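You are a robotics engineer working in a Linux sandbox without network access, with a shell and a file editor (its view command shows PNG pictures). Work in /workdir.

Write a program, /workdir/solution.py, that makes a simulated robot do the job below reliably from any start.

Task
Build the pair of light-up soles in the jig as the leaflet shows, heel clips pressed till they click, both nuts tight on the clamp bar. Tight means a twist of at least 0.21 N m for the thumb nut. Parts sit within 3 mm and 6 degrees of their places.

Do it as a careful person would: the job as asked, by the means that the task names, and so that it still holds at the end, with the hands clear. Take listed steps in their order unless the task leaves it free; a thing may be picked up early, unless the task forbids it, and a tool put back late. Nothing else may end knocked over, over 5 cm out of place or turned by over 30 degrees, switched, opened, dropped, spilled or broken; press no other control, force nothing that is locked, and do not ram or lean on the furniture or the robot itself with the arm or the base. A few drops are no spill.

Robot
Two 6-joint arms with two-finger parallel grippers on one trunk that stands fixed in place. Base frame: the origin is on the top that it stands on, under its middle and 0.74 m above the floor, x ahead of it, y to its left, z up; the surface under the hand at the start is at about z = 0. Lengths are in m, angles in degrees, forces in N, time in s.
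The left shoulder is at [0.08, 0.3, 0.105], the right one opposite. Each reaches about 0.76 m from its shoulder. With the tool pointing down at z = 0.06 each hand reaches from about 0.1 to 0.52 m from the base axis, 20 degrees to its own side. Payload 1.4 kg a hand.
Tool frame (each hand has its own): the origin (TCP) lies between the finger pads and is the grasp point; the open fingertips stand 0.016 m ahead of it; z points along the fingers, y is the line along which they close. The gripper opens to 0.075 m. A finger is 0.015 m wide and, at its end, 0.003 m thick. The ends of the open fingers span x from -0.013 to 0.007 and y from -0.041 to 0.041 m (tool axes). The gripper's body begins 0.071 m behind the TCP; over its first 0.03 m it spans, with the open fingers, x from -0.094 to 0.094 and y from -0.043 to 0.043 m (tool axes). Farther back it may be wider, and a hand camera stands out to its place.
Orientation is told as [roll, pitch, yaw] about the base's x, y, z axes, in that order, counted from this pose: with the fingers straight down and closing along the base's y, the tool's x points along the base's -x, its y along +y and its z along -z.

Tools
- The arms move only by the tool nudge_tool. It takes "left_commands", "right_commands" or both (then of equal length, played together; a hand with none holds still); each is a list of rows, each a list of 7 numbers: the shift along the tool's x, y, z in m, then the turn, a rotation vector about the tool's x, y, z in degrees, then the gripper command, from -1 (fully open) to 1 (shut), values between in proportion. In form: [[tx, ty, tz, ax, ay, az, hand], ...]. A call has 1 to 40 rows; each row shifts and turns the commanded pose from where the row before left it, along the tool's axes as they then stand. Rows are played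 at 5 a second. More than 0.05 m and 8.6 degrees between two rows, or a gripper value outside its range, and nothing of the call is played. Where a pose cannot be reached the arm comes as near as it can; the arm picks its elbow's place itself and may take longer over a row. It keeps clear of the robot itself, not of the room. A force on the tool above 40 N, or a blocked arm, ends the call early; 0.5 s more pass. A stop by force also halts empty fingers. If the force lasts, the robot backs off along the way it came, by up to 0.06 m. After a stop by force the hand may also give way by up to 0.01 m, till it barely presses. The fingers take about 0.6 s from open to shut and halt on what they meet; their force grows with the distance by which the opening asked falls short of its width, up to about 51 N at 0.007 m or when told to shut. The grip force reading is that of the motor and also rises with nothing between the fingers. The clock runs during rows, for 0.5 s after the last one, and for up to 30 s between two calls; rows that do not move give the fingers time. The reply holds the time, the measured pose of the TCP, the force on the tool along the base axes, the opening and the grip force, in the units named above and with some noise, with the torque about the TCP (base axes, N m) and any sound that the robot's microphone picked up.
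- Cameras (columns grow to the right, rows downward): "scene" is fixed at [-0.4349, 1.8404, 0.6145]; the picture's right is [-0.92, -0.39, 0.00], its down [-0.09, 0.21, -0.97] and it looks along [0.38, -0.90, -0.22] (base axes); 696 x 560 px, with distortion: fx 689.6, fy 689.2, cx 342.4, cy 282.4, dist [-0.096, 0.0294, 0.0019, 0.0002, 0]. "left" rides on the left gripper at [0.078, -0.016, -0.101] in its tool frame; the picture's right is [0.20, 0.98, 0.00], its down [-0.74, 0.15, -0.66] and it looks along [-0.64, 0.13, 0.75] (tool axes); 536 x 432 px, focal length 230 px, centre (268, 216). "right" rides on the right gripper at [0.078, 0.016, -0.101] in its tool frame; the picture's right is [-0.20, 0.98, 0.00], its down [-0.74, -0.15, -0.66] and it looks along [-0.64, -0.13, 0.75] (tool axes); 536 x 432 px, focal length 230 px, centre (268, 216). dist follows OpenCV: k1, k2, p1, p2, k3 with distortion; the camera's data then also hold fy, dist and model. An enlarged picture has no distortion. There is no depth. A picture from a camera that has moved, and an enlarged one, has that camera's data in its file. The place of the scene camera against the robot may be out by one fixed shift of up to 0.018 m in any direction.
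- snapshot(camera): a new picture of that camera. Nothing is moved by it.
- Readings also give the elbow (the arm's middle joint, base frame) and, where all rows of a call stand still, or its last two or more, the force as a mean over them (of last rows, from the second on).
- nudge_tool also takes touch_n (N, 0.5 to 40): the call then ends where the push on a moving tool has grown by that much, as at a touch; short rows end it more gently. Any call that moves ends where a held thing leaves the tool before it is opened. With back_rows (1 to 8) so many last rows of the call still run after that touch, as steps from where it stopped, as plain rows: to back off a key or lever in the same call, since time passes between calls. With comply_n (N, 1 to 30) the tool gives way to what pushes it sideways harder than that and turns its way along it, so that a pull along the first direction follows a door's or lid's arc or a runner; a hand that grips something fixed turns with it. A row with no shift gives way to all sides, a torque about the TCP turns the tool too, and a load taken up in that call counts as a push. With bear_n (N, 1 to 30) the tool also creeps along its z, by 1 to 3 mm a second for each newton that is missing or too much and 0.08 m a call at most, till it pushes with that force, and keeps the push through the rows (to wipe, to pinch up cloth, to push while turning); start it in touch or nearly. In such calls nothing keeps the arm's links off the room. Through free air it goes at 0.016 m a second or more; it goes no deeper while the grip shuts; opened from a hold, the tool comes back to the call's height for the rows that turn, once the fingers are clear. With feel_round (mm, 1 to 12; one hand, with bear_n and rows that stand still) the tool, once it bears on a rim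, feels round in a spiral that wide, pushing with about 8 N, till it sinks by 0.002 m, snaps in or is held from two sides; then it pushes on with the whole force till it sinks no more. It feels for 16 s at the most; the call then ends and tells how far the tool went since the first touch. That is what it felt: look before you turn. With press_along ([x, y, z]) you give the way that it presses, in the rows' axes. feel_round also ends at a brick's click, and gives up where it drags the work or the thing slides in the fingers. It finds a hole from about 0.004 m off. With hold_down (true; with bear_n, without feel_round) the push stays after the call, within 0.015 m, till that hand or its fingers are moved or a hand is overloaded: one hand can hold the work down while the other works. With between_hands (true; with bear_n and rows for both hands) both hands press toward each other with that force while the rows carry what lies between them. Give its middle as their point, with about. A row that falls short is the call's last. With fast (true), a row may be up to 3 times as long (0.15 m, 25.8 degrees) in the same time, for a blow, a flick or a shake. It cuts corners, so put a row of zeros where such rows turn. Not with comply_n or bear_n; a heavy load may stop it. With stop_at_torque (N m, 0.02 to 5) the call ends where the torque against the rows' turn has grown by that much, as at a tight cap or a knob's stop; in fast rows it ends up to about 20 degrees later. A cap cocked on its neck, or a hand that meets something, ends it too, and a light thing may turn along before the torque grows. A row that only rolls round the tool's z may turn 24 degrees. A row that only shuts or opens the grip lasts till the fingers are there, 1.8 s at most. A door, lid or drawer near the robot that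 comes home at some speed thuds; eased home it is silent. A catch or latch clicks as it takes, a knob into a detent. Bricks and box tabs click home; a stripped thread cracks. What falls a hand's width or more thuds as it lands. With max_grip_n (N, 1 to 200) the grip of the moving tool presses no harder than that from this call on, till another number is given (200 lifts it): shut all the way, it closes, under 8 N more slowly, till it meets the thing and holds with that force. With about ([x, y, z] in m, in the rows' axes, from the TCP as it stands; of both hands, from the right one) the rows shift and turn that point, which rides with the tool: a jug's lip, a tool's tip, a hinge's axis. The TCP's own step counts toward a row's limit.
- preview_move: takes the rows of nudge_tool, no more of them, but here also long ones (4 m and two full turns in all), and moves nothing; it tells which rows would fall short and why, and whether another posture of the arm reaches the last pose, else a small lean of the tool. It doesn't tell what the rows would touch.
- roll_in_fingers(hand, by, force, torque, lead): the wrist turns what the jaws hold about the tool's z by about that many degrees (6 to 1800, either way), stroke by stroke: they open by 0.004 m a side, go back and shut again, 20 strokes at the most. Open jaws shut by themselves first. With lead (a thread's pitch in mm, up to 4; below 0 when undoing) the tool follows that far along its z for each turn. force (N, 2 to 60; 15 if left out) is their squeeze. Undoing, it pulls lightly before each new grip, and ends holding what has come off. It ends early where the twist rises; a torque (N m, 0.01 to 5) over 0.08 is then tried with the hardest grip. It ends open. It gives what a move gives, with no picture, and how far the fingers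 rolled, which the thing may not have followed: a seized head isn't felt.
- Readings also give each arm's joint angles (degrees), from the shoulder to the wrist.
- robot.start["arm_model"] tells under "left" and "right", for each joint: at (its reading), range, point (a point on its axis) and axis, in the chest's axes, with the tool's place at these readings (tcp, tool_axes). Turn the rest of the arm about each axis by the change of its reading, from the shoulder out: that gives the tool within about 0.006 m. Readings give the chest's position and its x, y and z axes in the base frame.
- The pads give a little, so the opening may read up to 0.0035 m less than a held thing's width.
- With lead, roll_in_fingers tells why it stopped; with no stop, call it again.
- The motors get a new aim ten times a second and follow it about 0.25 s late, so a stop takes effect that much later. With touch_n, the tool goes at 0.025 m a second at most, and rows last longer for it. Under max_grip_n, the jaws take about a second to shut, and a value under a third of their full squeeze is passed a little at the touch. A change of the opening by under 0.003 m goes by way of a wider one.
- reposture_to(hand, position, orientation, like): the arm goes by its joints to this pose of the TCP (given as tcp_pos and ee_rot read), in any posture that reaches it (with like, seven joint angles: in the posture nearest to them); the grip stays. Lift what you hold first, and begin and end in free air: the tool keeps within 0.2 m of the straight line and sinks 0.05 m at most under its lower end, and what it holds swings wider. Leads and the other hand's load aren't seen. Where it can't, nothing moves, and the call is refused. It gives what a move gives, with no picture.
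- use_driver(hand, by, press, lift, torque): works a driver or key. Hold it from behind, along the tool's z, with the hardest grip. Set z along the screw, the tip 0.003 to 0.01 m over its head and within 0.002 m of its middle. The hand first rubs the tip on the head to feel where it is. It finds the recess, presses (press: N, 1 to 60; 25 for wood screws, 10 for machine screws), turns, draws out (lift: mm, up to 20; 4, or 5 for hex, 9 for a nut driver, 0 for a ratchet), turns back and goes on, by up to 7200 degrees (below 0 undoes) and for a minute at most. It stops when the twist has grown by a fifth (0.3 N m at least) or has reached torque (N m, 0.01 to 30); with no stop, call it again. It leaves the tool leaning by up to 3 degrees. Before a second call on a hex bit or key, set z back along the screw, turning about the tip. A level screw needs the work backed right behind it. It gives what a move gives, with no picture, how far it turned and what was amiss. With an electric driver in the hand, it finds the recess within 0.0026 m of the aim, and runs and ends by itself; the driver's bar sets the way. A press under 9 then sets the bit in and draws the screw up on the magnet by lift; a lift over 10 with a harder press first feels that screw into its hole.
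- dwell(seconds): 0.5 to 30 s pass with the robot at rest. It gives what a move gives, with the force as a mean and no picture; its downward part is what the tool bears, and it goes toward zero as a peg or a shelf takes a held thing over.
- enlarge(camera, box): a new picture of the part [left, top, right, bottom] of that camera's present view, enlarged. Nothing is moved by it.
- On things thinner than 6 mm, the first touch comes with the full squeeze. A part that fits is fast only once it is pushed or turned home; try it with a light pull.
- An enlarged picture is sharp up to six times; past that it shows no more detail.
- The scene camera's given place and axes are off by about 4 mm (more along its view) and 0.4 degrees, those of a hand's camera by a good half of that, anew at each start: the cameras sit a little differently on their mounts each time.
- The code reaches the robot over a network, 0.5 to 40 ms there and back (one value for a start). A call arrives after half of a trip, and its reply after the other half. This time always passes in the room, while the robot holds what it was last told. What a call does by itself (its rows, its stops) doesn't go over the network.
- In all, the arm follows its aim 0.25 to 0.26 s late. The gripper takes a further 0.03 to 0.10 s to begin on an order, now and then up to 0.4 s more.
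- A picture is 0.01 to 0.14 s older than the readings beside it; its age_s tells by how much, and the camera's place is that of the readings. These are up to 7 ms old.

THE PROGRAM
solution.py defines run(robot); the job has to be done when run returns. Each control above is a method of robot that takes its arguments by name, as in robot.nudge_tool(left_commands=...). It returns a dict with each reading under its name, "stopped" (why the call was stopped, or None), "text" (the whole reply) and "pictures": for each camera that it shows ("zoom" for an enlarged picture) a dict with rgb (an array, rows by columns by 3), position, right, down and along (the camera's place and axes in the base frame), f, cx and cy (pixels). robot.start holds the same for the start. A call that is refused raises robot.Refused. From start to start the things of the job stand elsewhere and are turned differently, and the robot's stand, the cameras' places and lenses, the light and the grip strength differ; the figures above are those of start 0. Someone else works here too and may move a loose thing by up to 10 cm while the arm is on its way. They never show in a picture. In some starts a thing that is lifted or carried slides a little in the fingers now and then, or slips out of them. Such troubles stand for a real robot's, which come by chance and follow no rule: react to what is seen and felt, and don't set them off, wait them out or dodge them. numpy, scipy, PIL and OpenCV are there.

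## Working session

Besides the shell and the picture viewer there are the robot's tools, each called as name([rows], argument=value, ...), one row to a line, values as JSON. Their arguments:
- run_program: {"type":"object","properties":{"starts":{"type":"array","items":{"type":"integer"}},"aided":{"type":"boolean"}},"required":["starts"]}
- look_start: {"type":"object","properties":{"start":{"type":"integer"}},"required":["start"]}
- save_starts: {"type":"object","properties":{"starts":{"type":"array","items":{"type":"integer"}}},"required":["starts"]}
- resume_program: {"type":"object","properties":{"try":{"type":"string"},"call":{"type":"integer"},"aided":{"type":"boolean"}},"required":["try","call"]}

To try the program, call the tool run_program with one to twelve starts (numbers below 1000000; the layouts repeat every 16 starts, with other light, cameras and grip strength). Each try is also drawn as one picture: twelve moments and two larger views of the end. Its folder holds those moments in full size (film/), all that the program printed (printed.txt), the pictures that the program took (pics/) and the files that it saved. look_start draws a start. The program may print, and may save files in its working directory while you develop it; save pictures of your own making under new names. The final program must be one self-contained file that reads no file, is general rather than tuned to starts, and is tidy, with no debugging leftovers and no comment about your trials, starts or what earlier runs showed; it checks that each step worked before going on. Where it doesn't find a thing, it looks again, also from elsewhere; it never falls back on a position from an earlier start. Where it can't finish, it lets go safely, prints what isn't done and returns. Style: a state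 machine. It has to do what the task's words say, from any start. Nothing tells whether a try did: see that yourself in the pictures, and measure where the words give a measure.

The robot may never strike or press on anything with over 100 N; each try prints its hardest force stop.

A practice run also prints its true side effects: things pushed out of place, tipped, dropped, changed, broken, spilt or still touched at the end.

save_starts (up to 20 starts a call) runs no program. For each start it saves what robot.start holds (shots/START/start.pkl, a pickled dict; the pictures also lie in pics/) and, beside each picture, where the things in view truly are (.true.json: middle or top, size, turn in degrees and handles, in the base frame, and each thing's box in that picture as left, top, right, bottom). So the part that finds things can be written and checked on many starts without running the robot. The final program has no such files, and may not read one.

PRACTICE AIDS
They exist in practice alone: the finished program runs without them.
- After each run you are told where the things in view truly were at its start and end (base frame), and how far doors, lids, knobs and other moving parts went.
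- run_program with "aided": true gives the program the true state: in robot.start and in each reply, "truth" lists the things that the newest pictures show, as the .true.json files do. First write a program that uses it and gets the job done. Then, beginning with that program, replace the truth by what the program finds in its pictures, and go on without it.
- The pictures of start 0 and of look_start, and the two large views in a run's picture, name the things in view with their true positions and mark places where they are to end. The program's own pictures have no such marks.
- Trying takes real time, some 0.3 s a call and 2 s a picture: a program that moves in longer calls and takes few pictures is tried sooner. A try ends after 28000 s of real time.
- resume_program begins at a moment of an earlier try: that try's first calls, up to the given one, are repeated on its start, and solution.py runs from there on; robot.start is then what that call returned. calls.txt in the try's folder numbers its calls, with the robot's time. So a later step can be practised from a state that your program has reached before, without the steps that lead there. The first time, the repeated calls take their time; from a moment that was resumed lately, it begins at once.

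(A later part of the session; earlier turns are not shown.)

```bash
cd /workdir; cat src/g_bench.py src/h_plan.py
```

```text
def join_worlds(hand, own, common):
    """Shifts and turns one arm's world so that its things fall on those the other arm saw."""
    pairs = [(thing, other) for thing in own for other in common
             if thing.matches(other) and thing.distance(other.frame[:3, 3]) < 50 * MM
             and thing.lies_level and other.lies_level]
    if len(pairs) < 2:
        return
    source, goal = (np.array([complex(*pair[k].frame[:2, 3]) for pair in pairs]) for k in (0, 1))
    weights = np.ones(len(pairs))
    for _ in range(5):
        start, end = np.average(source, weights=weights), np.average(goal, weights=weights)
        spin = unit_phase(np.sum(weights * (goal - end) * np.conj(source - start)) + 0.003)
        weights = 1 / (1 + (np.abs(end + spin * (source - start) - goal) / (3 * MM)) ** 2)
    shift = end - spin * start
    hand.calibration.anchor = flat_pose(shift.real, shift.imag, 0, np.angle(spin))
    for thing in own:
        thing.frame = hand.calibration.anchor @ thing.frame


def unit_phase(number):
    return number / abs(number)


class Bench:
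    """The things of the job and a height map of what else stands on the bench."""
    CELL, CORNER, CELLS = 3 * MM, np.array([-0.05, -1.05]), (310, 700)
    CLUTTER, LEAFLET_SLOPE, LEAFLET_TOP = 50 * MM, 1.5, 0.26

    def __init__(self, things, views):
        self.things = things
        self.jig = next(thing for thing in things if thing.name == "jig")
        grid = self.CORNER + np.stack(np.indices(self.CELLS), -1) * self.CELL
        hidden = np.ones(self.CELLS, np.uint8)
        for view in views:
            picture = view.pictures[0]
            points = apply(inverse(view.camera), np.dstack([grid, np.zeros(self.CELLS)]))
            pixels = picture.project(points).clip(-99, 9000).astype(np.float32)
            bare = cv2.erode(picture.bare & picture.free, np.ones((3, 3)))
            close = (points[..., 2] > 0.03) & (np.linalg.norm(points, axis=2) < 0.55)
            hidden[close & (cv2.remap(bare, pixels, None, cv2.INTER_NEAREST) > 0)] = 0
        for thing in things:
            self.paint(hidden, thing.corners(), 0, margin=12 * MM)
        hidden = cv2.morphologyEx(hidden, cv2.MORPH_OPEN, np.ones((3, 3)))
        self.fixed = hidden.astype(np.float32) * self.CLUTTER
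        behind = grid - self.jig.frame[:2, 3]
        sheet = cv2.morphologyEx(hidden, cv2.MORPH_OPEN, np.ones((21, 21)))
        sheet = cv2.dilate(sheet, np.ones((13, 13))) & hidden
        sheet &= (behind[..., 0] > 0.1) & (np.abs(behind[..., 1]) < 0.35)
        depth = np.cumsum(np.maximum.accumulate(sheet), 0) * self.CELL
        slope = np.minimum(depth * self.LEAFLET_SLOPE + 4 * MM, self.LEAFLET_TOP)
        self.leaflet = depth > 0
        self.fixed = np.where(self.leaflet, slope, self.fixed).astype(np.float32)
        for thing in things:
            self.note_stand(thing)

    def note_stand(self, thing):
        if thing.lies_level and level_of(thing.name, thing.frame) > 0:
            self.paint(self.fixed, thing.corners(), STAND_TOP - 3 * MM, margin=6 * MM)

    def add(self, thing):
        """Takes in a part that was found later on, and may have been charted as clutter."""
        cleared = self.fixed.copy()
        self.paint(cleared, thing.corners(), 0, margin=25 * MM)
        self.fixed = np.where(self.fixed == np.float32(self.CLUTTER), cleared, self.fixed)
        self.things.append(thing)
        self.note_stand(thing)

    def paint(self, chart, points, value, margin=0.0):
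        cells = (points[:, 1::-1] - self.CORNER[::-1]) / self.CELL
        hull = cv2.convexHull(cells.round().astype(np.int32))
        cv2.fillConvexPoly(chart, hull, float(value))
        cv2.polylines(chart, [hull], True, float(value), max(1, int(2 * margin / self.CELL)))

    def heights(self, without=None, margin=0.0):
        """How high things stand over each cell."""
        chart, slabs = self.fixed.copy(), []
        for thing in self.things:
            if thing is not without:
                slabs += [apply(thing.frame, np.c_[loop, np.full(len(loop), top)] * MM)
                          for loop, _, top in thing.shape.layers]
        for slab in sorted(slabs, key=lambda slab: slab[:, 2].max()):
            self.paint(chart, slab, slab[:, 2].max(), margin)
        return np.maximum(chart, self.fixed)

    def look_up(self, chart, points):
        cells = ((points[..., :2] - self.CORNER) / self.CELL).round().astype(int)
        cells = cells.clip(0, np.array(self.CELLS) - 1)
        return chart[cells[..., 0], cells[..., 1]]

    def headroom(self, chart, points):
        """How far the lowest of some points stays above what stands under it."""
        return (points[..., 2] - self.look_up(chart, points)).min(-1)

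    def supports(self, thing):
        """Whether a part can be lying where it was seen: not in the air, not in the leaflet."""
        return (self.headroom(self.heights(margin=12 * MM), thing.corners()) < 16 * MM
                and not self.look_up(self.leaflet, thing.frame[:3, 3]))

    def elbow_room(self, chart):
        """For each cell the distance to the nearest one that is not bare bench."""
        return cv2.distanceTransform((chart <= 0).astype(np.uint8), cv2.DIST_L2, 3) * self.CELL


# -------------------------------------------------------------------------------------- grasps

BAR_GRIP = 56.0


class Grasp:
    """A way to hold a part: the grip frame in the part's frame.

    A `fine` grasp is good for fitting the part; the others serve only to bring it nearer.
    """

    def __init__(self, place, yaw, lean, width, fine, cost):
        x, y, height = place
        if height > 0:
            height = max(height, min(height, 2.5) + 5.5 * abs(np.sin(lean)))
        self.frame = flat_pose(x * MM, y * MM, height * MM, yaw) @ pose(turn([0, -lean, 0]))
        self.width, self.fine, self.label = width * MM, fine, (x, y, yaw)
        self.cost = cost + (lean / (12 * DEG)) ** 2 + 2 * (lean != 0)

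    def fits(self, gap):
        """Whether shut fingers with this gap can be holding the part."""
        return max(self.width - 7 * MM, 0.5 * MM) < gap < self.width + (3 if self.fine else 5) * MM

    def fouls(self, shape):
        """Whether the fingers would meet the part anywhere but where they are to hold it."""
        x, y, z = (apply(inverse(self.frame), shape.edges[:, :3] * MM) / MM).T
        far, thick = (np.interp(z, FINGER[:, 0], FINGER[:, k]) for k in (1, 2))
        aside = np.abs(y) - self.width / MM / 2
        return np.any((z > -1) & (x > -7) & (x < far + 2) & (aside > 4.5) & (aside < thick + 9))

    def hand_frame(self, frame, gap=0.0):
        """The hand's pose for a part at `frame`, with the fingertips clear of the bench.

        The hand follows a part's tilt only by a third, and reaches down to its lower side.
        """
        aligned = frame @ self.frame
        hand = moved(aligned, np.r_[0, 0, 0, 2 / 3 * np.cross(frame[:3, 2], UP)])
        height = hand[2, 3] - self.width / 2 * (abs(aligned[2, 1]) - abs(hand[2, 1]))
        lowest = 0.6 * MM + 6 * MM * abs(hand[2, 0]) + gap / 2 * abs(hand[2, 1])
        return pose(hand[:3, :3], (*hand[:2, 3], max(height, lowest)))


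def breadth(outline, yaw, offset=0.0):
    """Where fingers that close across `yaw`, `offset` off the middle, meet an outline."""
    ends = np.vstack([outline, outline[:1]]) @ turn([0, 0, yaw])[:2, :2]
    dense = np.vstack([np.linspace(a, b, int(np.linalg.norm(b - a)) + 2) for a, b in zip(ends, ends[1:])])
    across = dense[np.abs(dense[:, 0] - offset) < 5.5, 1]
    return turn([0, 0, yaw])[:2, :2] @ [offset, (across.max() + across.min()) / 2], np.ptp(across)


def grasps_of(name, side):
    outline, grasps = SHAPES[name, side].outline, []

    def add(point, height, yaw, width, fine, cost, steepest):
        for lean in np.r_[0, -10, -20, -28, 8:steepest + 1:4] * DEG:
            grasps.append(Grasp((*point, height), yaw, lean, width, fine and lean == 0, cost))

    def add_pinches(loop, wall, height, cost, steepest):
        for at, along in loop:
            middle = at + wall / 2 * np.array([-along[1], along[0]])
            for way in (1, -1):
                add(middle, height, np.arctan2(*way * along[::-1]), wall, False, cost, steepest)

    tangents = list(zip(outline, unit(np.gradient(outline, axis=0))))
    if name in SOLES:
        height = {"outsole": 3.0, "midsole": 10.0, "insole": 1.3}[name]
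        for offset, yaw in itertools.product((-18, -52, 5), (0, np.pi)):
            (point, width), fine = breadth(outline, 0, offset), offset == -18
            add(point, 0.0 if fine and name == "insole" else height, yaw, width, fine, 4 * (not fine), 28)
        point, width = breadth(outline, 0, -18)
        wall = {"outsole": 2.6, "midsole": 19.5}.get(name)
        for yaw, flank in itertools.product((0, np.pi), (1, -1) if wall else ()):
            add(point + [0, flank * (width - wall) / 2], height + 2.5, yaw, wall, False, 6, 28)
        if name == "outsole":
            add_pinches(tangents[1::22], wall, height + 2.5, 9, 12)
    elif name == "clamp bar":
        for yaw in (0, np.pi):
            add((-BAR_GRIP * np.cos(yaw), 0), 3.0, yaw, breadth(outline, 0)[1], True, 0, 20)
            for offset in (0, BAR_GRIP * np.cos(yaw), 90, -90):
                add((offset, 0), 3.0, yaw, breadth(outline, 0)[1], False, abs(offset) / 15, 20)
    elif name == "heel clip":
        point, width = breadth(outline, 0, 12)
        for yaw in (0, np.pi):
            add(point, 7.0, yaw, width, True, 0, 48)
        add_pinches(tangents[6:len(outline) // 2 - 5:3], 2.8, 11.0, 3, 48)
    else:
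        for yaw in np.arange(0, 360, 10) * DEG:
            askew = 0 if name == "thumb nut" else abs(wrap(yaw, np.pi / 2)) / DEG
            width = breadth(outline, yaw)[1]
            add((0, 0), 5.5, yaw, width, askew < 1, (askew > 1) * 2 + askew / 6 + width / 10, 48)
    return [grasp for grasp in grasps if not grasp.fouls(SHAPES[name, side])]


GRASPS = {key: grasps_of(*key) for key in SHAPES if key[0] not in ("jig", "fingers")}


class Move:
    """One hand takes a part with a grasp and puts it at `goal`: its seat or a spot on the bench.

    `slack` is how far the fingertips may be kept from their depth by what lies around the part.
    """

    def __init__(self, hand, thing, grasp, gap, slack, cost):
        self.hand, self.thing, self.grasp = hand, thing, grasp
        self.gap, self.slack, self.cost = gap, slack, cost
        self.goal = self.base = self.seat = None
        self.final = self.on_stud = False

    @property
    def grip_frame(self):
        return self.grasp.hand_frame(self.thing.frame, self.gap)


class Planner:
    """Chooses the hand, the grasp and, where one move is not enough, a spot to set a part down."""
    BACK_OFF = pose(None, (0, 0, 18 * MM))

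    def __init__(self, bench, hands, main):
        self.bench, self.hands, self.main = bench, hands, main

    def room(self, hand, frames):
        room = hand.calibration.room
        return np.minimum(room(frames), room(frames @ self.BACK_OFF))

    def free_gap(self, chart, frame, grasp, slack=0.0):
        """How wide the fingers may open around a part without touching anything; or None."""
        for spare in (18 * MM, 12 * MM, 8 * MM):
            gap = min(grasp.width + spare, WIDE_OPEN)
            points = np.maximum(hand_points(gap), [-1, -1, slack])
            points = np.vstack([points, points + [0, 0, 25 * MM], points + [0, 0, 50 * MM]])
            if self.bench.headroom(chart, apply(grasp.hand_frame(frame, gap), points)) > 0:
                return gap
        return None

    def picks(self, hand, thing, chart, grasps, slack=0.0):
        """The moves that can begin with one of these grasps, the easiest first."""
        frames = np.array([grasp.hand_frame(thing.frame) for grasp in grasps])
        moves = []
        for grasp, room in zip(grasps, self.room(hand, frames)):
            gap = self.free_gap(chart, thing.frame, grasp, slack) if room > 1 * DEG else None
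            if gap:
                tight = max(0, 16 - (gap - grasp.width) / MM) / 2 + max(0, 4 - room / DEG)
                cost = grasp.cost + tight + 6 * thing.failures[hand.name, grasp.label]
                moves.append(Move(hand, thing, grasp, gap, slack, cost))
        moves = sorted(moves, key=lambda move: move.cost)
        able = (move for move in moves if hand.clears_itself(move.grip_frame))
        return list(itertools.islice(able, 40))

    def fitting_grasps(self, thing, seat):
        """The fine grasps with which the main hand can put a part on its seat, and in what pose."""
        period, options = SYMMETRY.get(thing.name, 2 * np.pi), []
        goals = np.array([seat @ flat_pose(0, 0, 0, yaw) for yaw in np.arange(0, 6.28, period)])
        for grasp in GRASPS[thing.name, thing.side]:
            if grasp.fine:
                frames = goals @ grasp.frame
                roll = np.abs(self.main.linkage.solve(frames)[0][:, 5])
                room = self.room(self.main, frames)
                strain = roll + 12 * np.maximum(0, 7 * DEG - room)
                strain[(room <= 0) | (roll > 112 * DEG)] = np.inf
                if strain.min() < np.inf:
                    options.append((grasp, goals[strain.argmin()]))
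        if not options:
            raise Trouble(f"no hand reaches the place of the {thing.name}")
        return options

    def spots(self, thing, chart):
        """Poses on bare bench where a part has room, with what speaks against each."""
        space = self.bench.elbow_room(chart)
        centres = np.stack(np.meshgrid(np.arange(0.14, 0.56, 0.016), np.arange(-0.7, 0.71, 0.016)), -1)
        centres = centres[self.bench.look_up(space, centres) > 22 * MM]
        for hand in self.hands:
            centres = centres[np.linalg.norm(centres - hand.foot[:2], axis=1) > 0.2]
        outline = cv2.convexHull((thing.shape.outline * MM).astype(np.float32))[:, 0]
        outline = outline[::1 + len(outline) // 24]
        frames, costs = [], []
        for yaw in np.arange(0, 2 * np.pi, 15 * DEG):
            frame = flat_pose(0, 0, 0, yaw)
            spare = self.bench.look_up(space, centres[:, None] + outline @ frame[:2, :2].T).min(1)
            fits = spare > 8 * MM
            frames.append(np.tile(frame, (fits.sum(), 1, 1)))
            frames[-1][:, :2, 3] = centres[fits]
            costs.append(np.maximum(0, 30 - spare[fits] / MM) / 5)
        return np.concatenate(frames), np.concatenate(costs)

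    def set_down(self, moves, options):
        """The best of some moves, bound for a spot from which the main hand can take the part on."""
        chart = self.bench.heights(without=moves[0].thing)
        spots, costs = self.spots(moves[0].thing, chart)
        onward = [grasp for grasp, _ in options][::1 + len(options) // 5]
        handy = np.array([self.room(self.main, spots @ grasp.frame) > 5 * DEG for grasp in onward])
        middle = np.array([self.bench.jig.frame[0, 3], 0.25 * self.main.foot[1]])
        distances = np.linalg.norm(spots[:, :2, 3] - middle, axis=1)
        costs = costs + np.where(handy.any(0), 6 * distances, 100 + 66 * distances)

        def is_free(spot, grasp):
            return self.free_gap(chart, spot, grasp) is not None

        choices = []
        for move in moves:
            reached = np.flatnonzero(self.room(move.hand, spots @ move.grasp.frame) > 4 * DEG)
            for i in reached[np.argsort(costs[reached])][:600:3]:
                next_grasps = [grasp for grasp, able in zip(onward, handy[:, i]) if able]
                if is_free(spots[i], move.grasp) and (
                        not next_grasps or any(is_free(spots[i], grasp) for grasp in next_grasps)):
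                    move.goal, move.final = spots[i], False
                    choices.append((move.cost + costs[i], move))
                    break
        if not choices:
            raise Trouble(f"there is no room to set the {moves[0].thing.name} down")
        return min(choices, key=lambda choice: choice[0])[1]

    def plan(self, thing, place):
        """The next move that brings a loose part to its place, or nearer to it."""
        chart = self.bench.heights(without=thing)
        options = self.fitting_grasps(thing, place)
        direct = self.picks(self.main, thing, chart, [grasp for grasp, _ in options])
        if (direct and thing.failures[self.main.name, direct[0].grasp.label] < 2
                and tilt_of(thing.frame) < 5 * DEG):
            direct[0].goal, direct[0].final = dict(options)[direct[0].grasp], True
            return direct[0]
        moves = []
        for slack in np.array([0, 4, 9, 16]) * MM:
            for hand in self.hands:
                picks = self.picks(hand, thing, chart, GRASPS[thing.name, thing.side], slack)
                moves += picks[:6] + picks[6::4]
            if any(not thing.failures[move.hand.name, move.grasp.label] for move in moves):
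                break
        if not moves:
            raise Trouble(f"no hand can take the {thing.name} from where it lies")
        return self.set_down(moves, options)
```

```bash
cd /workdir; sed -n 1,400p src/i_job.py
```

```text
# ------------------------------------------------------------------------------------- the job

ORDER = ("outsole", "midsole", "light module", "gel pad", "arch shank", "heel clip", "insole",
         "clamp bar", "thumb nut")
STEPS = [(name, side) for name in ORDER for side in ((0,) if name == "clamp bar" else (1, -1))]
# Heights over a part's seat (mm): where it meets the rim, and under which it has gone in.
ENTRY = {"outsole": (12, 1.5), "midsole": (8, 1.2), "light module": (12, 9.8), "gel pad": (12, 9.8),
         "arch shank": (12, 9.8), "heel clip": (8, 4), "insole": (4, 2.7),
         "clamp bar": (STUD_TOP - POST_TOP, 2), "thumb nut": (16, 11.5)}
SWAY = {"outsole": 1, "midsole": 1, "insole": 1, "clamp bar": 0.7}
SUPPORT = {"outsole": 0.9, "midsole": 0.9, "arch shank": 0.55, "thumb nut": 0.5}
TAMP_AT = {"outsole": (0, 0, 3), "midsole": (14, 0, 20), "insole": (10, 0, 4)}
GAUGED = ("outsole", "midsole", "clamp bar")
NUT_GAP = 43 * MM
TIGHT = 0.4
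MOST_TRIES = 24
SURVEY = ((0.15, 0.11, range(75, -61, -45)), (0.23, 0.14, range(-60, 71, 26)),
          (0.33, 0.12, range(80, -61, -20)), (0.44, 0.15, range(-60, 81, 20)))
SECOND_SURVEY = ((0.18, 0.12, range(88, -61, -29)), (0.28, 0.11, range(-50, 91, 20)),
                 (0.39, 0.11, range(90, -51, -20)), (0.49, 0.12, range(-50, 71, 20)))


def stations_of(rings):
    return [(swing * DEG, reach, height) for reach, height, swings in rings for swing in swings]


class Pecks:
    """Tracks where a seat may truly be, in the hand's axes, around the place where it is seen."""
    OFFSETS = np.stack(np.meshgrid(*[np.linspace(-4, 4, 25) * MM] * 2), -1).reshape(-1, 2)

    def __init__(self):
        self.belief = np.exp(-0.5 * np.sum((self.OFFSETS / [1.3 * MM, 1.1 * MM]) ** 2, 1))

    def chance(self, offset):
        return 0.8 * np.exp(-(np.linalg.norm(self.OFFSETS - offset, axis=1) / (1.3 * MM)) ** 4)

    def best(self):
        return max(self.OFFSETS, key=lambda offset: self.belief @ self.chance(offset))

    def rule_out(self, offset):
        self.belief *= 1 - self.chance(offset)


class Job:
    """The state machine. Each state is a method that returns the name of the next one."""

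    def __init__(self, robot):
        self.robot, self.hands = robot, [Hand(robot, name) for name in HANDS]
        self.bench = self.main = self.planner = self.move = self.busy = self.lost = None
        self.built, self.tries, self.state = {}, collections.Counter(), "survey"
        self.misses, self.tamped = [], False

    def advance(self):
        """Runs the present state and gives the next one."""
        try:
            return getattr(self, self.state)()
        except (Trouble, self.robot.Refused) as trouble:
            print(f"{self.state}: {trouble}")
            self.tries[self.step] += 1
            if self.state in ("give_up", "finish"):
                return None
            return "recover" if self.tries[self.step] < MOST_TRIES else "give_up"

    @property
    def step(self):
        return next((step for step in STEPS if step not in self.built), None)

    def seat_of(self, name, side):
        """What a part rests on, and the part's pose on it."""
        jig = self.bench.jig
        if name == "outsole":
            return jig, flat_pose(0, side * SLOT * MM, (PLATE_TOP + 0.3) * MM)
        if name == "clamp bar":
            return jig, flat_pose(STUD[0] * MM, 0, POST_TOP * MM, np.pi / 2)
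        if name == "thumb nut":
            return jig, flat_pose(STUD[0] * MM, side * STUD[1] * MM, BAR_TOP * MM)
        if name == "midsole":
            return self.built["outsole", side], flat_pose(0, 0, 3.2 * MM)
        if name in POCKETS:
            place = (POCKETS[name][0], -0.5 * side, MIDSOLE_TOP - 12)
        else:
            place = (0, 0, MIDSOLE_TOP) if name == "insole" else (-66.2, -0.45 * side, MIDSOLE_TOP - 7.3)
        return self.built["midsole", side], pose(None, np.array(place) * MM)

    # ------------------------------------------------------------------------------- moving about

    def park(self, hand):
        goal = hand.within_reach(hand.polar(60 * DEG, 0.2, 0.15))
        self.go(hand, goal) if self.bench else hand.travel(goal)

    def use(self, hand):
        """Gets the other hand out of the way."""
        if self.busy not in (None, hand):
            self.park(self.busy)
        self.busy = hand

    def go(self, hand, goal):
        """Takes the lowest way to a pose that keeps hand and load clear of everything."""
        chart, routes = self.bench.heights(hand.load, margin=12 * MM), []
        for height in np.array([45, 65, 85, 110]) * MM:
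            start, end = hand.raised(hand.frame, height), hand.raised(goal, height)
            for route in ([start, end], [start, hand.drawn_in(start), hand.drawn_in(end), end]):
                routes.append((self.bench.headroom(chart, hand.swept(route)), route))
            if max(room for room, _ in routes) > 15 * MM:
                break
        route = max(routes, key=lambda entry: min(entry[0], 15 * MM))[1]
        hand.travel(*route, goal)

    def back_off(self, hand, distance):
        hand.slide(hand.within_reach(hand.frame @ flat_pose(0, 0, distance)), pace=8 * MM)

    # ------------------------------------------------------------------------------------ looking

    def look(self, hand, points):
        view = hand.view()
        hand.enlarge(view, points)
        return view

    def sweep(self, hand, stations):
        """Takes a picture from each of some places over the bench."""
        views = []
        for station in stations:
            goal = hand.within_reach(hand.polar(*station))
            if not self.bench:
                hand.travel(goal, pace=40 * MM)
            elif self.bench.headroom(self.bench.heights(), apply(goal, hand.outline())) > 10 * MM:
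                self.go(hand, goal)
            views.append(hand.view())
        return views

    def lookouts(self):
        """Hands, with places to look from: around a lost part first, then over the whole bench."""
        hands = self.hands
        if self.lost:
            hands = sorted(hands, key=lambda hand: self.lost.distance(hand.foot))
            x, y, _ = self.lost.frame[:3, 3] - hands[0].foot
            swing, reach = hands[0].side * np.arctan2(y, x), np.hypot(x, y)
            for ahead, asides in ((0.0, [0]), (-0.08, [-0.07, 0.07]), (0.05, [0.08, -0.08])):
                yield hands[0], [(swing + aside / reach, np.clip(reach + ahead, 0.15, 0.49), 0.11)
                                 for aside in asides]
        for hand in hands:
            yield hand, stations_of(SECOND_SURVEY)

    def gauge_load(self, view):
        """Measures how the part sits in the fingers."""
        hand, to_camera = view.hand, inverse(view.hand.mount)
        fit = fit_with_care(view.pictures, [(hand.load.shape, to_camera @ hand.hold)], to_camera,
                            [5 * MM, 1 * MM, 1.2 * MM, 1 * DEG, 4 * DEG, 2 * DEG], 3 * MM,
                            shifts=[(slid, 0) for slid in (0, 3, -3, 6, -6, 9, -9)])
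        if fit.support < 0.65:
            raise Trouble(f"the {hand.load.name} does not sit right in the fingers")
        hand.hold = hand.mount @ fit.frame @ hand.hold

    def gauge(self, view, things, doubt, reach, shifts=()):
        """Fits things in the jig as one, minding what hides them.

        Gives the fit and the pose in which the first of them is seen.
        """
        hand, to_camera = view.hand, inverse(view.camera)
        bodies = [(thing.shape, to_camera @ thing.frame) for thing in things]
        others = [(other.shape, to_camera @ other.frame) for other in self.bench.things
                  if other not in (*things, hand.load) and other.distance(self.bench.jig.frame[:3, 3]) < 0.25]
        if hand.load:
            others.append((hand.load.shape, inverse(hand.mount) @ hand.hold))
        fit = fit_with_care(view.pictures, bodies, bodies[0][1],
                            np.array(doubt) * ([MM] * 3 + [DEG] * 3), reach, others, shifts)
        return fit, view.camera @ fit.frame

    def restack(self):
        for thing in self.built.values():
            thing.frame = thing.base.frame @ thing.seat

    def gauge_jig(self, view):
        """Measures where the jig stands as seen from here."""
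        jig = self.bench.jig
        stack = [thing for thing in self.built.values() if thing.name in GAUGED]
        fit, frame = self.gauge(view, [jig] + stack, [3, 3, 1.5, 0.4, 0.4, 0.6], 5 * MM)
        if stack and self.move.base is jig:
            jig.frame = frame
            self.restack()
            fit, frame = self.gauge(view, [jig], [1.5, 1.5, 0.8, 0.2, 0.2, 0.3], 3 * MM)
        if fit.support < 0.6:
            raise Trouble("the jig does not look as it should")
        seen = inverse(view.frame) @ frame
        view.hand.calibration.learn(view.joints, seen, fit.spread, 0.0, jig)
        jig.frame = view.frame @ seen
        self.restack()

    def gauge_part(self, view, thing):
        """Measures where a built-in part lies within its play."""
        fit, frame = self.gauge(view, [thing], [1.5, 1.5, 0.4, 0.2, 0.2, 1.5], 3 * MM)
        if fit.support < 0.6:
            raise Trouble(f"the {thing.name} in the jig does not look as it should")
        self.note_seat(thing, frame)

    def note_seat(self, thing, frame):
        seat = inverse(thing.base.frame) @ frame
        thing.seat = flat_pose(*seat[:2, 3], thing.seat[2, 3], yaw_of(seat))
        self.restack()

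    def gauge_base(self, view):
        self.gauge_jig(view)
        if self.move.base.name == "midsole" and self.move.thing.name != "insole":
            self.gauge_part(view, self.move.base)

    def spot(self, view, thing):
        """Measures a loose part anew where it is expected. Tells whether it is there."""
        fit, seen = measure(view, thing, 5 * MM, NEARBY)
        if fit.support < 0.9:
            second = recognise(view, thing.name, thing.frame[:2, 3], 15 * MM, thing.frame[2, 3],
                               True, (thing.side,))
            if second and second[1].support > fit.support:
                _, fit, seen = second
        if fit.support < 0.75 or not is_genuine(view, thing, seen):
            return False
        take_in(view, thing, fit, seen)
        view.hand.calibration.forget(thing)
        return True

    # --------------------------------------------------------------------------- states: fetching

    def survey(self):
        """Each hand looks the bench over, finds the parts and learns its own errors from them."""
        for hand in self.hands:
            self.park(hand)
        views, found = {}, {}
        for hand in self.hands:
            views[hand] = self.sweep(hand, stations_of(SURVEY))
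            hand.travel(hand.drawn_in(hand.frame))
            self.park(hand)
            hand.find_mount(views[hand])
            found[hand] = take_stock(views[hand])
        jigs = [(thing.distance(hand.foot), i) for i, hand in enumerate(self.hands)
                for thing in found[hand] if thing.name == "jig"]
        if not jigs:
            raise Trouble("the jig is nowhere to be seen")
        self.main, helper = self.hands[min(jigs)[1]], self.hands[1 - min(jigs)[1]]
        join_worlds(helper, found[helper], found[self.main])
        things = []
        sightings = [(thing.merit - thing.distance(hand.foot), thing)
                     for hand in self.hands for thing in found[hand]]
        for _, thing in sorted(sightings, key=lambda sighting: -sighting[0]):
            kin = [other for other in things if other.name == thing.name]
            if len(kin) < COUNTS[thing.name] and all(
                    other.distance(thing.frame[:3, 3]) > 25 * MM for other in kin):
                things.append(thing)
        self.bench = Bench(things, sum(views.values(), []))
        self.planner = Planner(self.bench, [self.main, helper], self.main)
        return "choose"

    def choose(self):
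        """Picks the part for the next step and plans its move."""
        if self.step is None:
            return "finish"
        self.tries[self.step] += 1
        if self.tries[self.step] > MOST_TRIES:
            return "give_up"
        name, side = self.step
        base, seat = self.seat_of(name, side)
        place, self.move = base.frame @ seat, None
        loose = [thing for thing in self.bench.things
                 if thing.name == name and thing.base is None and thing.side in (0, side)]
        if self.lost or not loose:
            return "search"
        thing = min(loose, key=lambda thing: thing.distance(place[:3, 3]))
        if self.is_phantom(thing):
            self.lost = thing
            return "search"
        self.move = self.planner.plan(thing, place)
        self.move.base, self.move.seat = base, inverse(base.frame) @ self.move.goal
        return "approach"

    def is_phantom(self, thing):
        """Whether the hands have come for a part in vain at this place before, and again."""
        return sum(thing.distance(miss) < 12 * MM for miss in self.misses) > 1

    def search(self):
        """Looks for a part that was moved, has slipped from the fingers or was overlooked."""
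        name, side = self.step
        kin = [thing for thing in self.bench.things if thing.name == name and thing is not self.lost]
        for hand, stations in self.lookouts():
            self.use(hand)
            hand.opening = WIDE_OPEN
            views, found = self.sweep(hand, stations), []
            for level in (0.0, STAND_TOP, 2 * STAND_TOP):
                found += find_all(views, name, 1, level, askew=True)
            for thing in found:
                hand.calibration.forget(thing)
            found = [thing for thing in found if thing.side in (0, side)
                     and self.bench.supports(thing) and not self.is_phantom(thing)
                     and all(other.distance(thing.frame[:3, 3]) > 20 * MM for other in kin)]
            if found:
                best = max(found, key=lambda thing: thing.merit + 0.05 * thing.lies_level)
                if self.lost:
                    self.bench.things.remove(self.lost)
                    if best.distance(self.lost.frame[:3, 3]) < 10 * MM:
                        best.failures = self.lost.failures
                self.bench.add(best)
                self.lost = None
                return "choose"
        self.misses.clear()
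        self.tries[self.step] += MOST_TRIES // 3
        raise Trouble(f"the {name} is nowhere to be seen")

    def approach(self):
        """Goes over the part and measures where it lies now."""
        hand, thing, grasp = self.move.hand, self.move.thing, self.move.grasp
        self.use(hand)
        hand.opening, expected = self.move.gap, thing.frame
        self.go(hand, hand.within_reach(self.move.grip_frame @ flat_pose(0, 0, 45 * MM)))
        if not self.spot(self.look(hand, thing.corners()), thing):
            thing.failures[hand.name, grasp.label] += 1
            self.misses.append(thing.frame[:3, 3])
            self.lost = thing
            return "search"
        shift = difference(expected, thing.frame)
        turned = wrap(shift[5], SYMMETRY.get(thing.name, 2 * np.pi))
        thing.frame = moved(thing.frame, [0, 0, 0, 0, 0, turned - shift[5]])
        return "grip" if np.linalg.norm(shift[:3]) < 10 * MM and abs(turned) < 10 * DEG else "choose"

    def grip(self):
        hand, thing, grasp = self.move.hand, self.move.thing, self.move.grasp
        goal, slack = self.move.grip_frame, self.move.slack
        hand.slide(goal @ Planner.BACK_OFF)
        hand.settle(goal @ Planner.BACK_OFF, 1 * MM, 2 * MM, tries=3)
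        hand.slide(goal, pace=6 * MM)
        hand.settle(goal, 1 * MM, 0.8 * MM, tries=3 if slack else 7)
        if thing.name == "insole" and goal[2, 3] < 8 * MM:
            hand.press(2)
        if hand.frame[2, 3] > goal[2, 3] + 3 * MM + slack:
            raise Trouble(f"the fingers did not get down beside the {thing.name}")
        hand.shut()
        if not grasp.fits(hand.gap):
            if hand.gap < grasp.width:
                self.misses.append(thing.frame[:3, 3])
            raise Trouble(f"the fingers missed the {thing.name}")
        hand.load, hand.hold = thing, inverse(hand.frame) @ thing.frame
        hand.hold[1, 3] = inverse(grasp.frame)[1, 3]
        hand.slide(goal @ Planner.BACK_OFF, pace=8 * MM, rest=0)
        return "fit" if self.move.final else "ferry"

    def ferry(self):
        """Sets the part down on the bench, where it can be taken with a better grasp."""
        hand, thing = self.move.hand, self.move.thing
        goal = self.move.goal @ self.move.grasp.frame
        self.go(hand, hand.raised(goal, 18 * MM))
        hand.slide(hand.raised(goal, 3 * MM), pace=6 * MM)
        hand.press(3)
        thing.frame = hand.frame @ hand.hold
        thing.frame = flat_pose(*thing.frame[:2, 3], 0, yaw_of(thing.frame))
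        thing.lies_level = True
        thing.failures.clear()
        hand.release(self.move.gap)
        hand.slide(goal @ Planner.BACK_OFF)
        return "choose"

    # ---------------------------------------------------------------------------- states: fitting

    @property
    def place(self):
        return self.move.base.frame @ self.move.seat

    def over_seat(self, height):
        """The pose of the hand that holds its load at a height over the seat."""
        return shifted(self.place, height * UP) @ inverse(self.main.hold)

    def take_aim(self):
        """Measures the load and its seat in one view."""
        hand = self.main
        view = self.look(hand, np.vstack([hand.load.corners(self.place),
                                          hand.load.corners(hand.frame @ hand.hold)]))
        self.gauge_load(view)
        self.gauge_base(view)

    def fit(self):
        """Brings the part over its seat and takes aim, once from afar and once from close by."""
        hand, entry = self.main, ENTRY[self.move.thing.name][0] * MM
        self.go(hand, hand.within_reach(self.over_seat(entry + 25 * MM)))
        self.take_aim()
        hand.slide(hand.within_reach(self.over_seat(entry + 5 * MM)), pace=6 * MM, rest=2)
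        self.take_aim()
        hand.sounds, self.tamped = "", hand.load.name in ("heel clip", "clamp bar", "thumb nut")
        return "insert"

    def is_in(self):
        """Whether the part is past the rim, or the fingertips are down on what it is to lie on."""
        height = difference(self.over_seat(0), self.main.frame)[2]
        return height < max(ENTRY[self.move.thing.name][1] * MM, self.main.hold[2, 3] + 1.2 * MM)

    def insert(self):
        """Sets the part down on its seat; if it stays on the rim, lifts it and aims anew."""
        hand, name, pecks = self.main, self.move.thing.name, Pecks()
        entry = ENTRY[name][0] * MM
        for _ in range(10):
            goal = self.over_seat(entry + 2 * MM) @ flat_pose(*pecks.best())
            hand.settle(goal, 0.4 * MM, 1.2 * MM, 0.3 * DEG)
            hand.press(4)
            pecks.rule_out((inverse(self.over_seat(entry)) @ hand.frame)[:2, 3])
```

```bash
cd /workdir; sed -n 400,600p src/i_job.py; cat src/e_hand.py
```

```text
            pecks.rule_out((inverse(self.over_seat(entry)) @ hand.frame)[:2, 3])
            if not self.is_in():
                hand.wiggle(3 * MM, SWAY.get(name, 2) * DEG, 4)
                hand.press(4)
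            if self.is_in():
                return {"heel clip": "snap", "thumb nut": "screw"}.get(name, "let_go")
            rise = difference(hand.frame, self.over_seat(entry + 6 * MM))[2]
            hand.slide(shifted(hand.frame, rise * UP), pace=4 * MM)
            hand.settle(self.over_seat(entry + 5 * MM), 1.2 * MM, 1.2 * MM, 0.6 * DEG, tries=2)
            self.take_aim()
        raise Trouble(f"the {name} does not go in")

    def snap(self):
        """Presses a heel clip harder and harder till it is heard to click."""
        hand = self.main
        for force in (8, 13, 18, 24):
            hand.press(force)
            if "snap" in hand.sounds or "click" in hand.sounds:
                return "let_go"
        raise Trouble("the heel clip does not click")

    def let_go(self):
        hand = self.main
        hand.press(7)
        above = self.over_seat(45 * MM)
        self.move.thing.frame = self.place
        if hand.load.name == "outsole":
            self.bench.jig.shape = jig_shape(bare_slots=(-1,) if hand.load.side > 0 else ())
        hand.release(hand.gap + (20 if hand.load.name == "insole" else 9) * MM)
        hand.slide(hand.within_reach(above), rest=2)
        return "check"

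    def take_nut(self, force):
        """Rolls back over the nut and grips it. Gives its axis and the yaw that ends the stroke."""
        hand, centre = self.main, self.place[:3, 3] + 8 * MM * UP
        yaws = hand.facing + np.arange(100, -101, -5) * DEG
        room = hand.calibration.room(np.array([flat_pose(*centre, yaw) for yaw in yaws]))
        yaws = yaws[room > min(2 * DEG, np.median(room) - 1 * DEG)]
        yaws = max(np.split(yaws, np.flatnonzero(np.diff(yaws) < -6 * DEG) + 1), key=len)
        hand.roll_to(yaws[0], centre, 18 * DEG, fast=True)
        hand.settle(flat_pose(*centre, yaws[0]), 1.5 * MM, 1.5 * MM, 1.5 * DEG, tries=2)
        hand.shut(force)
        if not self.move.grasp.fits(hand.gap):
            raise Trouble("the thumb nut is not on its stud")
        return centre, yaws[-1]

    def screw(self):
        """Runs the nut down its stud, stroke by stroke, till it meets the bar."""
        hand, turned = self.main, 0.0
        if hand.load:
            hand.load.frame, self.move.on_stud = self.place, True
            hand.release(NUT_GAP)
        while turned < 10 * 360 * DEG:
            centre, end = self.take_nut(28)
            turned += max(wrap(yaw_of(hand.frame) - end - np.pi) + np.pi, 30 * DEG)
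            stopped = hand.roll_to(end, centre, 14 * DEG, fast=True, stop_at_torque=0.12)
            self.open_off_nut()
            if stopped:
                return "tighten"
        raise Trouble("the thumb nut does not run down")

    def open_off_nut(self):
        if not self.move.grasp.fits(self.main.gap):
            raise Trouble("the fingers slid off the thumb nut")
        self.main.open(NUT_GAP)

    def tighten(self):
        """Turns the nut on with the hardest grip till it answers twice with enough twist."""
        hand, twists = self.main, [0.0, 0.0]
        self.take_nut(200)
        while min(twists[-2:]) < TIGHT and len(twists) < 40 and self.move.grasp.fits(hand.gap):
            hand.play([hand.aim @ flat_pose(0, 0, 0, -1.5 * DEG)], rest=2, max_grip_n=200)
            twists.append(hand.twist)
        self.open_off_nut()
        if min(twists[-2:]) < TIGHT:
            self.tries[self.step] += 1
            return "screw" if self.tries[self.step] < MOST_TRIES else "give_up"
        self.back_off(hand, 40 * MM)
        return "check"

    def find_nut(self):
        """Looks whether a nut that the fingers have lost is still on its stud."""
        hand, nut = self.main, self.move.thing
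        above = flat_pose(*self.place[:3, 3] + 50 * MM * UP, hand.facing)
        hand.slide(hand.within_reach(above), rest=2)
        view = self.look(hand, nut.corners(self.place))
        self.gauge_base(view)
        nut.frame = shifted(self.place, 4 * MM * UP)
        if self.gauge(view, [nut], [1, 1, 4, 1, 1, 1], 5 * MM)[0].support < 0.6:
            self.lost, self.move = nut, None
            return "search"
        goal = flat_pose(*self.place[:3, 3] + 8 * MM * UP, hand.facing)
        hand.slide(goal @ Planner.BACK_OFF)
        hand.settle(goal @ Planner.BACK_OFF, 1.5 * MM, 2 * MM, 1.5 * DEG)
        hand.slide(goal, pace=6 * MM)
        return "screw"

    def check(self):
        """Looks whether the part has come to lie in its place."""
        hand, thing = self.main, self.move.thing
        view = self.look(hand, thing.corners())
        self.gauge_base(view)
        thing.frame = self.place
        self.gauge(view, [thing], [2, 2, 4, 4, 4, 3], 3 * MM)
        fit, frame = self.gauge(view, [thing], [1.5, 1.5, 0.4, 0.2, 0.2, 1.5], 3 * MM)
        miss = difference(self.place, frame)
        if fit.support < SUPPORT.get(thing.name, 0.8) or np.linalg.norm(miss[:2]) > 2.6 * MM:
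            if self.tamped:
                raise Trouble(f"the {thing.name} does not sit in its place")
            return "tamp"
        thing.base, thing.seat, thing.lies_level = self.move.base, self.move.seat, False
        self.built[self.step], self.misses = thing, []
        if thing.name in GAUGED:
            self.note_seat(thing, frame)
        return "choose"

    def tamp(self):
        """Presses a part that stands proud home with the shut fingertips."""
        hand, thing = self.main, self.move.thing
        self.tamped, hand.opening = True, 4 * MM
        above = hand.frame
        point = apply(self.place, np.array(TAMP_AT.get(thing.name, (0, 0, 12))) * MM)
        goal = pose(self.over_seat(0)[:3, :3], point + 14 * MM * UP)
        hand.slide(shifted(goal, 12 * MM * UP), goal, pace=6 * MM)
        hand.settle(goal, 1 * MM, 2 * MM, tries=2)
        hand.press(5)
        hand.wiggle(2 * MM, 0, 5)
        hand.opening = self.move.gap
        hand.slide(goal, above, rest=2)
        return "check"

    # --------------------------------------------------------------------------- states: setbacks

    def recover(self):
        """Backs off after a setback; a part that is still held goes to a free spot."""
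        hand, move = self.busy, self.move
        if not self.bench:
            return "survey"
        if not move:
            return "choose"
        if move.on_stud:
            hand.open(NUT_GAP)
            self.back_off(hand, 35 * MM)
            return "find_nut"
        move.thing.failures[hand.name, move.grasp.label] += 1
        if hand.load and move.grasp.fits(hand.gap):
            self.back_off(hand, 25 * MM)
            base, seat = self.seat_of(*self.step)
            self.planner.set_down([move], self.planner.fitting_grasps(move.thing, base.frame @ seat))
            return "ferry"
        if hand.load:
            place = hand.frame @ hand.hold
            move.thing.frame = flat_pose(*place[:2, 3], 0, yaw_of(place))
            self.lost, hand.load = move.thing, None
        move.thing.lies_level &= move.thing.frame[2, 3] == level_of(move.thing.name, move.thing.frame)
        self.move = None
        hand.open(move.gap)
        self.back_off(hand, 30 * MM)
        return "choose"

    def give_up(self):
        """Sets down what is held and says what is left undone."""
        undone = [{1: "left ", -1: "right ", 0: ""}[side] + name
                  for name, side in STEPS if (name, side) not in self.built]
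        print("Not done: " + ", ".join(undone))
        hand = self.busy
        if hand and hand.load:
            try:
                if self.recover() == "ferry":
                    self.ferry()
            except (Trouble, self.robot.Refused):
                hand.press(3)
                hand.release(hand.gap + 9 * MM)
        elif hand and hand.opening < hand.gap - 1 * MM:
            hand.open(hand.gap + 9 * MM)
        return "finish"

    def finish(self):
        if self.busy:
            self.park(self.busy)
        if self.step is None:
            print("Both soles are built and clamped.")


def run(robot):
    job = Job(robot)
    while job.state:
        job.state = job.advance()


ONE_STEP = np.repeat([8 * MM, 4 * DEG], 3)
# Slices of a finger (mm): the way from its tip, how far it spreads along x, and its thickness.
FINGER = np.array([(0, 6, 3), (14, 19, 5.5), (27, 30, 7.6), (68, 70, 26), (80, 80, 30)])
BOB = np.array([0, -0.5, -1.2, 1.4, 0, 0]) * DEG


class Trouble(Exception):
    """A step did not work out; the state machine decides how to go on."""


def finger_sections(gap):
    """Corners of the slices of both fingers, from the tips back, in the grip frame."""
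    return [np.array([[(x, side * (gap / MM / 2 + y), z) for x in (-5.8, far) for y in (-1, thick)]
                      for z, far, thick in FINGER]) * MM for side in (1, -1)]


@functools.lru_cache(maxsize=200)
def hand_points(gap):
    """Points spread over the outside of a hand and its camera, in the grip frame."""
    points, shares = [], np.linspace(0, 1, 8)[:, None, None]
    for slices in finger_sections(gap + 3 * MM):
        for low, high in zip(slices, slices[1:]):
            for corners in np.linspace(low, high, 3, endpoint=False):
                points += list(corners[:2] + shares * (corners[2:] - corners[:2]))
    body = [(x, y, z) for x in (-10, 25, 60, 98) for y in (-65, -20, 20, 65) for z in (87, 160)]
    camera = [(x, y, z) for x, z in ((-97, 103), (-111, 121)) for y in (-42, -20, 0, 20, 42)]
    return np.vstack(points + [np.array(body + camera) * MM])


def told_pose(shot):
    axes = np.transpose([shot["right"], shot["down"], shot["along"]])
    return pose(nearest_rotation(axes), shot["position"])


class View:
    """Pictures that a hand took from one place."""

    def __init__(self, hand, joints):
        self.hand, self.joints, self.pictures = hand, joints, []

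    @property
    def frame(self):
        return self.hand.calibration.true_frame(self.joints)

    @property
    def camera(self):
        return self.frame @ self.hand.mount


class Hand:
    """One arm with its gripper and camera. Poses given to it and by it are true ones."""

    def __init__(self, robot, name):
        self.robot, self.name, self.side = robot, name, 1 if name == "left" else -1
        self.linkage = Linkage(robot.start, name)
        self.calibration = Calibration(self.linkage)
        self.opening, self.bench = WIDE_OPEN, np.array([80.0, 120.0, 130.0])
        self.load = self.hold = None
        self.sounds = ""
        self.read(robot.start)
        self.aim = self.reading
        self.mount = self.told_mount = inverse(self.reading) @ told_pose(robot.start["pictures"][name])

    def read(self, reply):
        angles = Rotation.from_euler("xyz", reply[self.name + "_ee_rot"], degrees=True)
        self.reading = pose(angles.as_matrix() @ TOOL_DOWN, reply[self.name + "_tcp_pos"]) @ GRIP
        self.joints = self.linkage.joints_at(self.reading)
        self.gap = reply[self.name + "_finger_gap"]
        self.force = np.array(reply[self.name + "_ft_force"])
        self.twist = reply[self.name + "_torque"][2]
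        self.sounds += reply.get("heard") or ""
        return reply

    @property
    def frame(self):
        return self.calibration.true_frame(self.joints)

    @property
    def facing(self):
        """The yaw of the hand when its wrist is not rolled."""
        return self.joints[0] * self.linkage.senses[0]

    @property
    def foot(self):
        return apply(self.calibration.anchor, self.linkage.foot)

    def reading_for(self, frame):
        return self.linkage.chain(self.calibration.joints_for(frame))[0]

    def rows_to(self, aims):
        """The rows of a call that leads through some motor poses."""
        rows, grip = [], np.clip(1 - 2 * self.opening / WIDE_OPEN, -1, 1)
        for before, aim in zip([self.aim] + aims, aims):
            step = GRIP @ inverse(before) @ aim @ inverse(GRIP)
            rows.append([float(value) for value in (*step[:3, 3], *turn_vector(step) / DEG, grip)])
        return {self.name + "_commands": rows}

    def play(self, aims, rest=0, heed=0.25, **options):
        """Sends the hand through motor poses in one call and gives the reply.

        The share `heed` of the hand's lag is put down to sag, and made up for in later moves.
        """
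        reply = self.read(self.robot.nudge_tool(**self.rows_to(aims + aims[-1:] * rest), **options))
        self.aim = aims[-1]
        yielded = reply["stopped"] or "bear_n" in options
        if yielded or "out of reach" in reply["text"]:
            self.aim = self.reading
        elif not options:
            self.heed_lag(heed)
        return reply

    def heed_lag(self, share):
        self.aim = moved(self.aim, share * difference(self.aim, self.reading))

    def follow(self, path, pace, rest):
        """Plays a dense path of motor poses, easing in and out, at `pace` metres a row."""
        steps = np.array([difference(a, b) for a, b in zip(path, path[1:])])
        lengths = np.maximum(np.linalg.norm(steps[:, :3], axis=1) / pace,
                             np.linalg.norm(steps[:, 3:], axis=1) / min(7 * DEG, pace * 4))
        marks = np.r_[0, np.cumsum(lengths + 1e-9)]
        count = int(marks[-1] * 1.2) + 2
        speeds = np.minimum(np.minimum(np.arange(count), np.arange(count)[::-1]) + 0.7, 2.5)
        speeds = np.ones(count) if count < 14 else speeds
        aims = []
        for mark in np.cumsum(speeds) / speeds.sum() * marks[-1]:
            i = min(np.searchsorted(marks, mark) - 1, len(steps) - 1)
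            aims.append(moved(path[i], steps[i] * (mark - marks[i]) / (marks[i + 1] - marks[i])))
        for first in range(0, count, 36):
            reply = self.play(aims[first:first + 36], rest if first + 36 >= count else 0)
            if reply["stopped"]:
                raise Trouble(f"the {self.name} arm was stopped: {reply['stopped']}")
        if not self.is_near(path[-1]) and np.linalg.norm(self.force) < 8:
            miss = difference(self.reading, path[-1]).clip(-2 * ONE_STEP, 2 * ONE_STEP)
            self.play([moved(self.aim, miss / 2), moved(self.aim, miss)], rest=2)
        if not self.is_near(path[-1]):
            raise Trouble(f"the {self.name} arm did not get to its goal")

    def is_near(self, aim):
        miss = difference(aim, self.reading)
        return np.linalg.norm(miss[:3]) < 15 * MM and np.linalg.norm(miss[3:]) < 7 * DEG

    def travel(self, *frames, pace=30 * MM, rest=2):
        """Goes through poses by even turns of the joints."""
        joints, path = self.linkage.joints_at(self.aim), [self.aim]
        for frame in frames:
            goal = self.calibration.joints_for(frame)
            count = int(np.abs(goal - joints).max() / (4 * DEG)) + 1
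            path += [self.linkage.chain(joints + (goal - joints) * (i + 1) / count)[0]
                     for i in range(count)]
            joints = goal
        self.follow(path, pace, rest)

    def slide(self, *frames, pace=12 * MM, rest=1):
        """Goes through poses on straight lines."""
        self.follow([self.aim] + [self.reading_for(frame) for frame in frames], pace, rest)

    def settle(self, frame, level, height, angle=0.5 * DEG, tries=6):
        """Edges the hand to a pose, asking less with each try.

        Each step is a small bob, so that the joints always stop on the same side of their friction.
        """
        for leeway in 1 + np.arange(tries) / 5:
            miss = difference(self.frame, frame)
            errors = np.linalg.norm(miss[:2]), abs(miss[2]), np.linalg.norm(miss[3:])
            if np.all(errors < leeway * np.array([level, height, angle])):
                self.heed_lag(0.4)
                return
            aim = moved(self.aim, 0.8 * miss.clip(-ONE_STEP, ONE_STEP))
            joints = self.linkage.joints_at(aim)
            bob = [self.linkage.chain(joints + share * BOB)[0] for share in (1, 1, 0.5)]
            self.play(bob + [aim], rest=1, heed=0)

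    def press(self, force, rows=4, **options):
        """Lets the hand creep along its fingers till it bears on something."""
        for _ in range(4):
            reply = self.play([self.aim] * rows, bear_n=force, **options)
            if reply["stopped"]:
                raise Trouble(f"the {self.name} arm was stopped: {reply['stopped']}")
            if options or self.force @ self.reading[:3, 2] > 0.5 * force:
                break
        return reply

    def wiggle(self, radius, sway, force):
        """Bears on something and circles once, so that a part on a rim finds its way in."""
        angles = np.pi + np.arange(9) * np.pi / 4
        steps = [[radius * np.cos(a), radius * np.sin(a), 0, 0, 0, sway * np.sin(2 * a)] for a in angles]
        self.play([moved(self.aim, step) for step in steps] + [self.aim], bear_n=force)

    def roll_to(self, yaw, centre, step, **options):
        """Rolls about an upright axis, `step` a row. Tells whether the call was stopped."""
        sweep = wrap(yaw - self.facing) - wrap(yaw_of(self.frame) - self.facing)
        shares = np.linspace(1, 0, int(abs(sweep) / step) + 2)[1:37]
        aims = [self.reading_for(flat_pose(*centre, yaw - share * sweep)) for share in shares]
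        return bool(self.play(aims, **options)["stopped"])

    def release(self, gap):
        """Takes the weight off the load and lets go of it."""
        self.play([self.aim @ flat_pose(0, 0, 2 * MM)])
        self.open(gap)
        self.load = None

    def open(self, gap):
        self.opening = min(gap, WIDE_OPEN)
        self.play([self.aim] * 2)

    def shut(self, force=200):
        self.opening = 0.0
        self.play([self.aim] * 2, max_grip_n=force)

    def picture(self, shot):
        picture = Picture(shot, self.bench)
        to_camera = inverse(self.mount)
        for slices in finger_sections(self.gap):
            for low, high in zip(slices, slices[1:]):
                picture.cover(apply(to_camera, np.vstack([low, high])), 0.006)
        body = [(x, y, z) for x in (-14, 100) for y in (-75, 75) for z in (75, 120)]
        picture.cover(apply(to_camera, np.array(body) * MM), 0.01)
        return picture

    def view(self):
        shot = self.robot.snapshot(camera=self.name)["pictures"][self.name]
        colour = bench_colour(shot["rgb"])
        self.bench = self.bench if colour is None else colour
        view = View(self, self.linkage.joints_at(told_pose(shot) @ inverse(self.told_mount)))
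        view.pictures.append(self.picture(shot))
        return view

    def enlarge(self, view, points):
        """Adds an enlarged picture of some points to a view that was just taken."""
        wide = view.pictures[0]
        pixels = wide.project(apply(inverse(view.camera), points)).clip(0, wide.size)
        size = wide.size * np.clip(((np.ptp(pixels, axis=0) + 24) / wide.size).max(), 0.2, 1)
        corner = np.clip((pixels.min(0) + pixels.max(0) - size) / 2, 0, wide.size - size)
        box = [int(value) for value in (*corner, *(corner + size))]
        view.pictures.append(
            self.picture(self.robot.enlarge(camera=self.name, box=box)["pictures"]["zoom"]))

    def find_mount(self, views):
        """Learns where the camera truly sits from where it sees the open fingers."""
        pivot, steps = inverse(self.told_mount), []
        for view in views:
            picture = copy.copy(view.pictures[0])
            picture.free = np.ones_like(picture.free)
            fit = fit_edges([picture], [(SHAPES["fingers", 0], pivot)], pivot,
                            [3 * MM] * 3 + [0.15 * DEG] * 3, 5 * MM)
            steps.append(np.r_[fit.support, fit.step])
        best = sorted(steps, key=lambda step: -step[0])[:max(3, len(steps) // 3)]
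        self.mount = inverse(pivot @ moved(np.eye(4), np.median(best, 0)[1:]))

    def polar(self, swing, reach, height, lean=0.0):
        """A pose given from the arm's foot; `swing` counts outward, away from the other arm."""
        return (flat_pose(*self.foot, self.side * swing)
                @ pose(turn([0, -lean, 0]), (reach, 0, height)))

    def clears_itself(self, frame):
        """Whether the hand can come down to a pose without meeting its own arm."""
        if np.linalg.norm((frame @ [0, 0, 0.13, 1])[:2] - self.foot[:2]) > 0.19:
            return True
        outside = shifted(frame, unit((frame[:3, 3] - self.foot) * [1, 1, 0]) * 0.1)
        frames = [outside, frame @ flat_pose(0, 0, 45 * MM), shifted(frame, -3 * MM * frame[:3, 0]), frame]
        rows = self.rows_to([self.reading_for(frame) for frame in frames])
        return "robot's body" not in self.robot.preview_move(**rows)["text"]

    def within_reach(self, frame):
        """The pose, leant and rolled back as little as the joints' limits ask for."""
        outward = unit((frame[:3, 3] - self.foot) * [1, 1, 0])
        roll = self.linkage.solve(frame)[0][5] * self.linkage.senses[5]
        for rolled in (frame, frame @ flat_pose(0, 0, 0, np.clip(roll, -100 * DEG, 100 * DEG) - roll)):
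            leant = np.array([moved(rolled, np.r_[0, 0, 0, np.cross(outward, UP) * lean])
                              for lean in sorted(np.arange(-20, 50, 2) * DEG, key=abs)])
            reached = self.calibration.room(leant) > 1.5 * DEG
            if reached.any():
                return leant[reached.argmax()]
        raise Trouble(f"the {self.name} arm cannot reach {frame[:3, 3].round(2)}")

    def outline(self):
        """Points on the hand and on what it holds, in the grip frame."""
        points = hand_points(round(max(self.gap, self.opening), 3))
        if self.load is None:
            return points
        edges = self.load.shape.edges[::4, :3] * [MM, MM, 0]
        return np.vstack([points, apply(self.hold, edges)])

    def raised(self, frame, height):
        """The pose drawn back along the fingers till hand and load are at a height."""
        for _ in range(2):
            rise = max(0.0, height - apply(frame, self.outline())[:, 2].min())
            frame = self.within_reach(shifted(frame, frame[:3, 2] * rise / frame[2, 2]))
        return frame

    def drawn_in(self, frame):
        outward = (frame[:3, 3] - self.foot) * [1, 1, 0]
        return self.within_reach(shifted(frame, unit(outward) * min(0, 0.3 - np.linalg.norm(outward))))

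    def swept(self, frames):
        """Points that hand and load pass on the way through some poses."""
        joints = [self.linkage.solve(inverse(self.calibration.anchor) @ frame)[0] for frame in frames]
        path = [self.calibration.anchor @ self.linkage.chain(between)[0]
                for start, end in zip(joints, joints[1:])
                for between in np.linspace(start, end, int(np.abs(end - start).max() / (2 * DEG)) + 2)]
        outline = self.outline()
        return np.vstack([apply(frame, outline) for frame in path])
```

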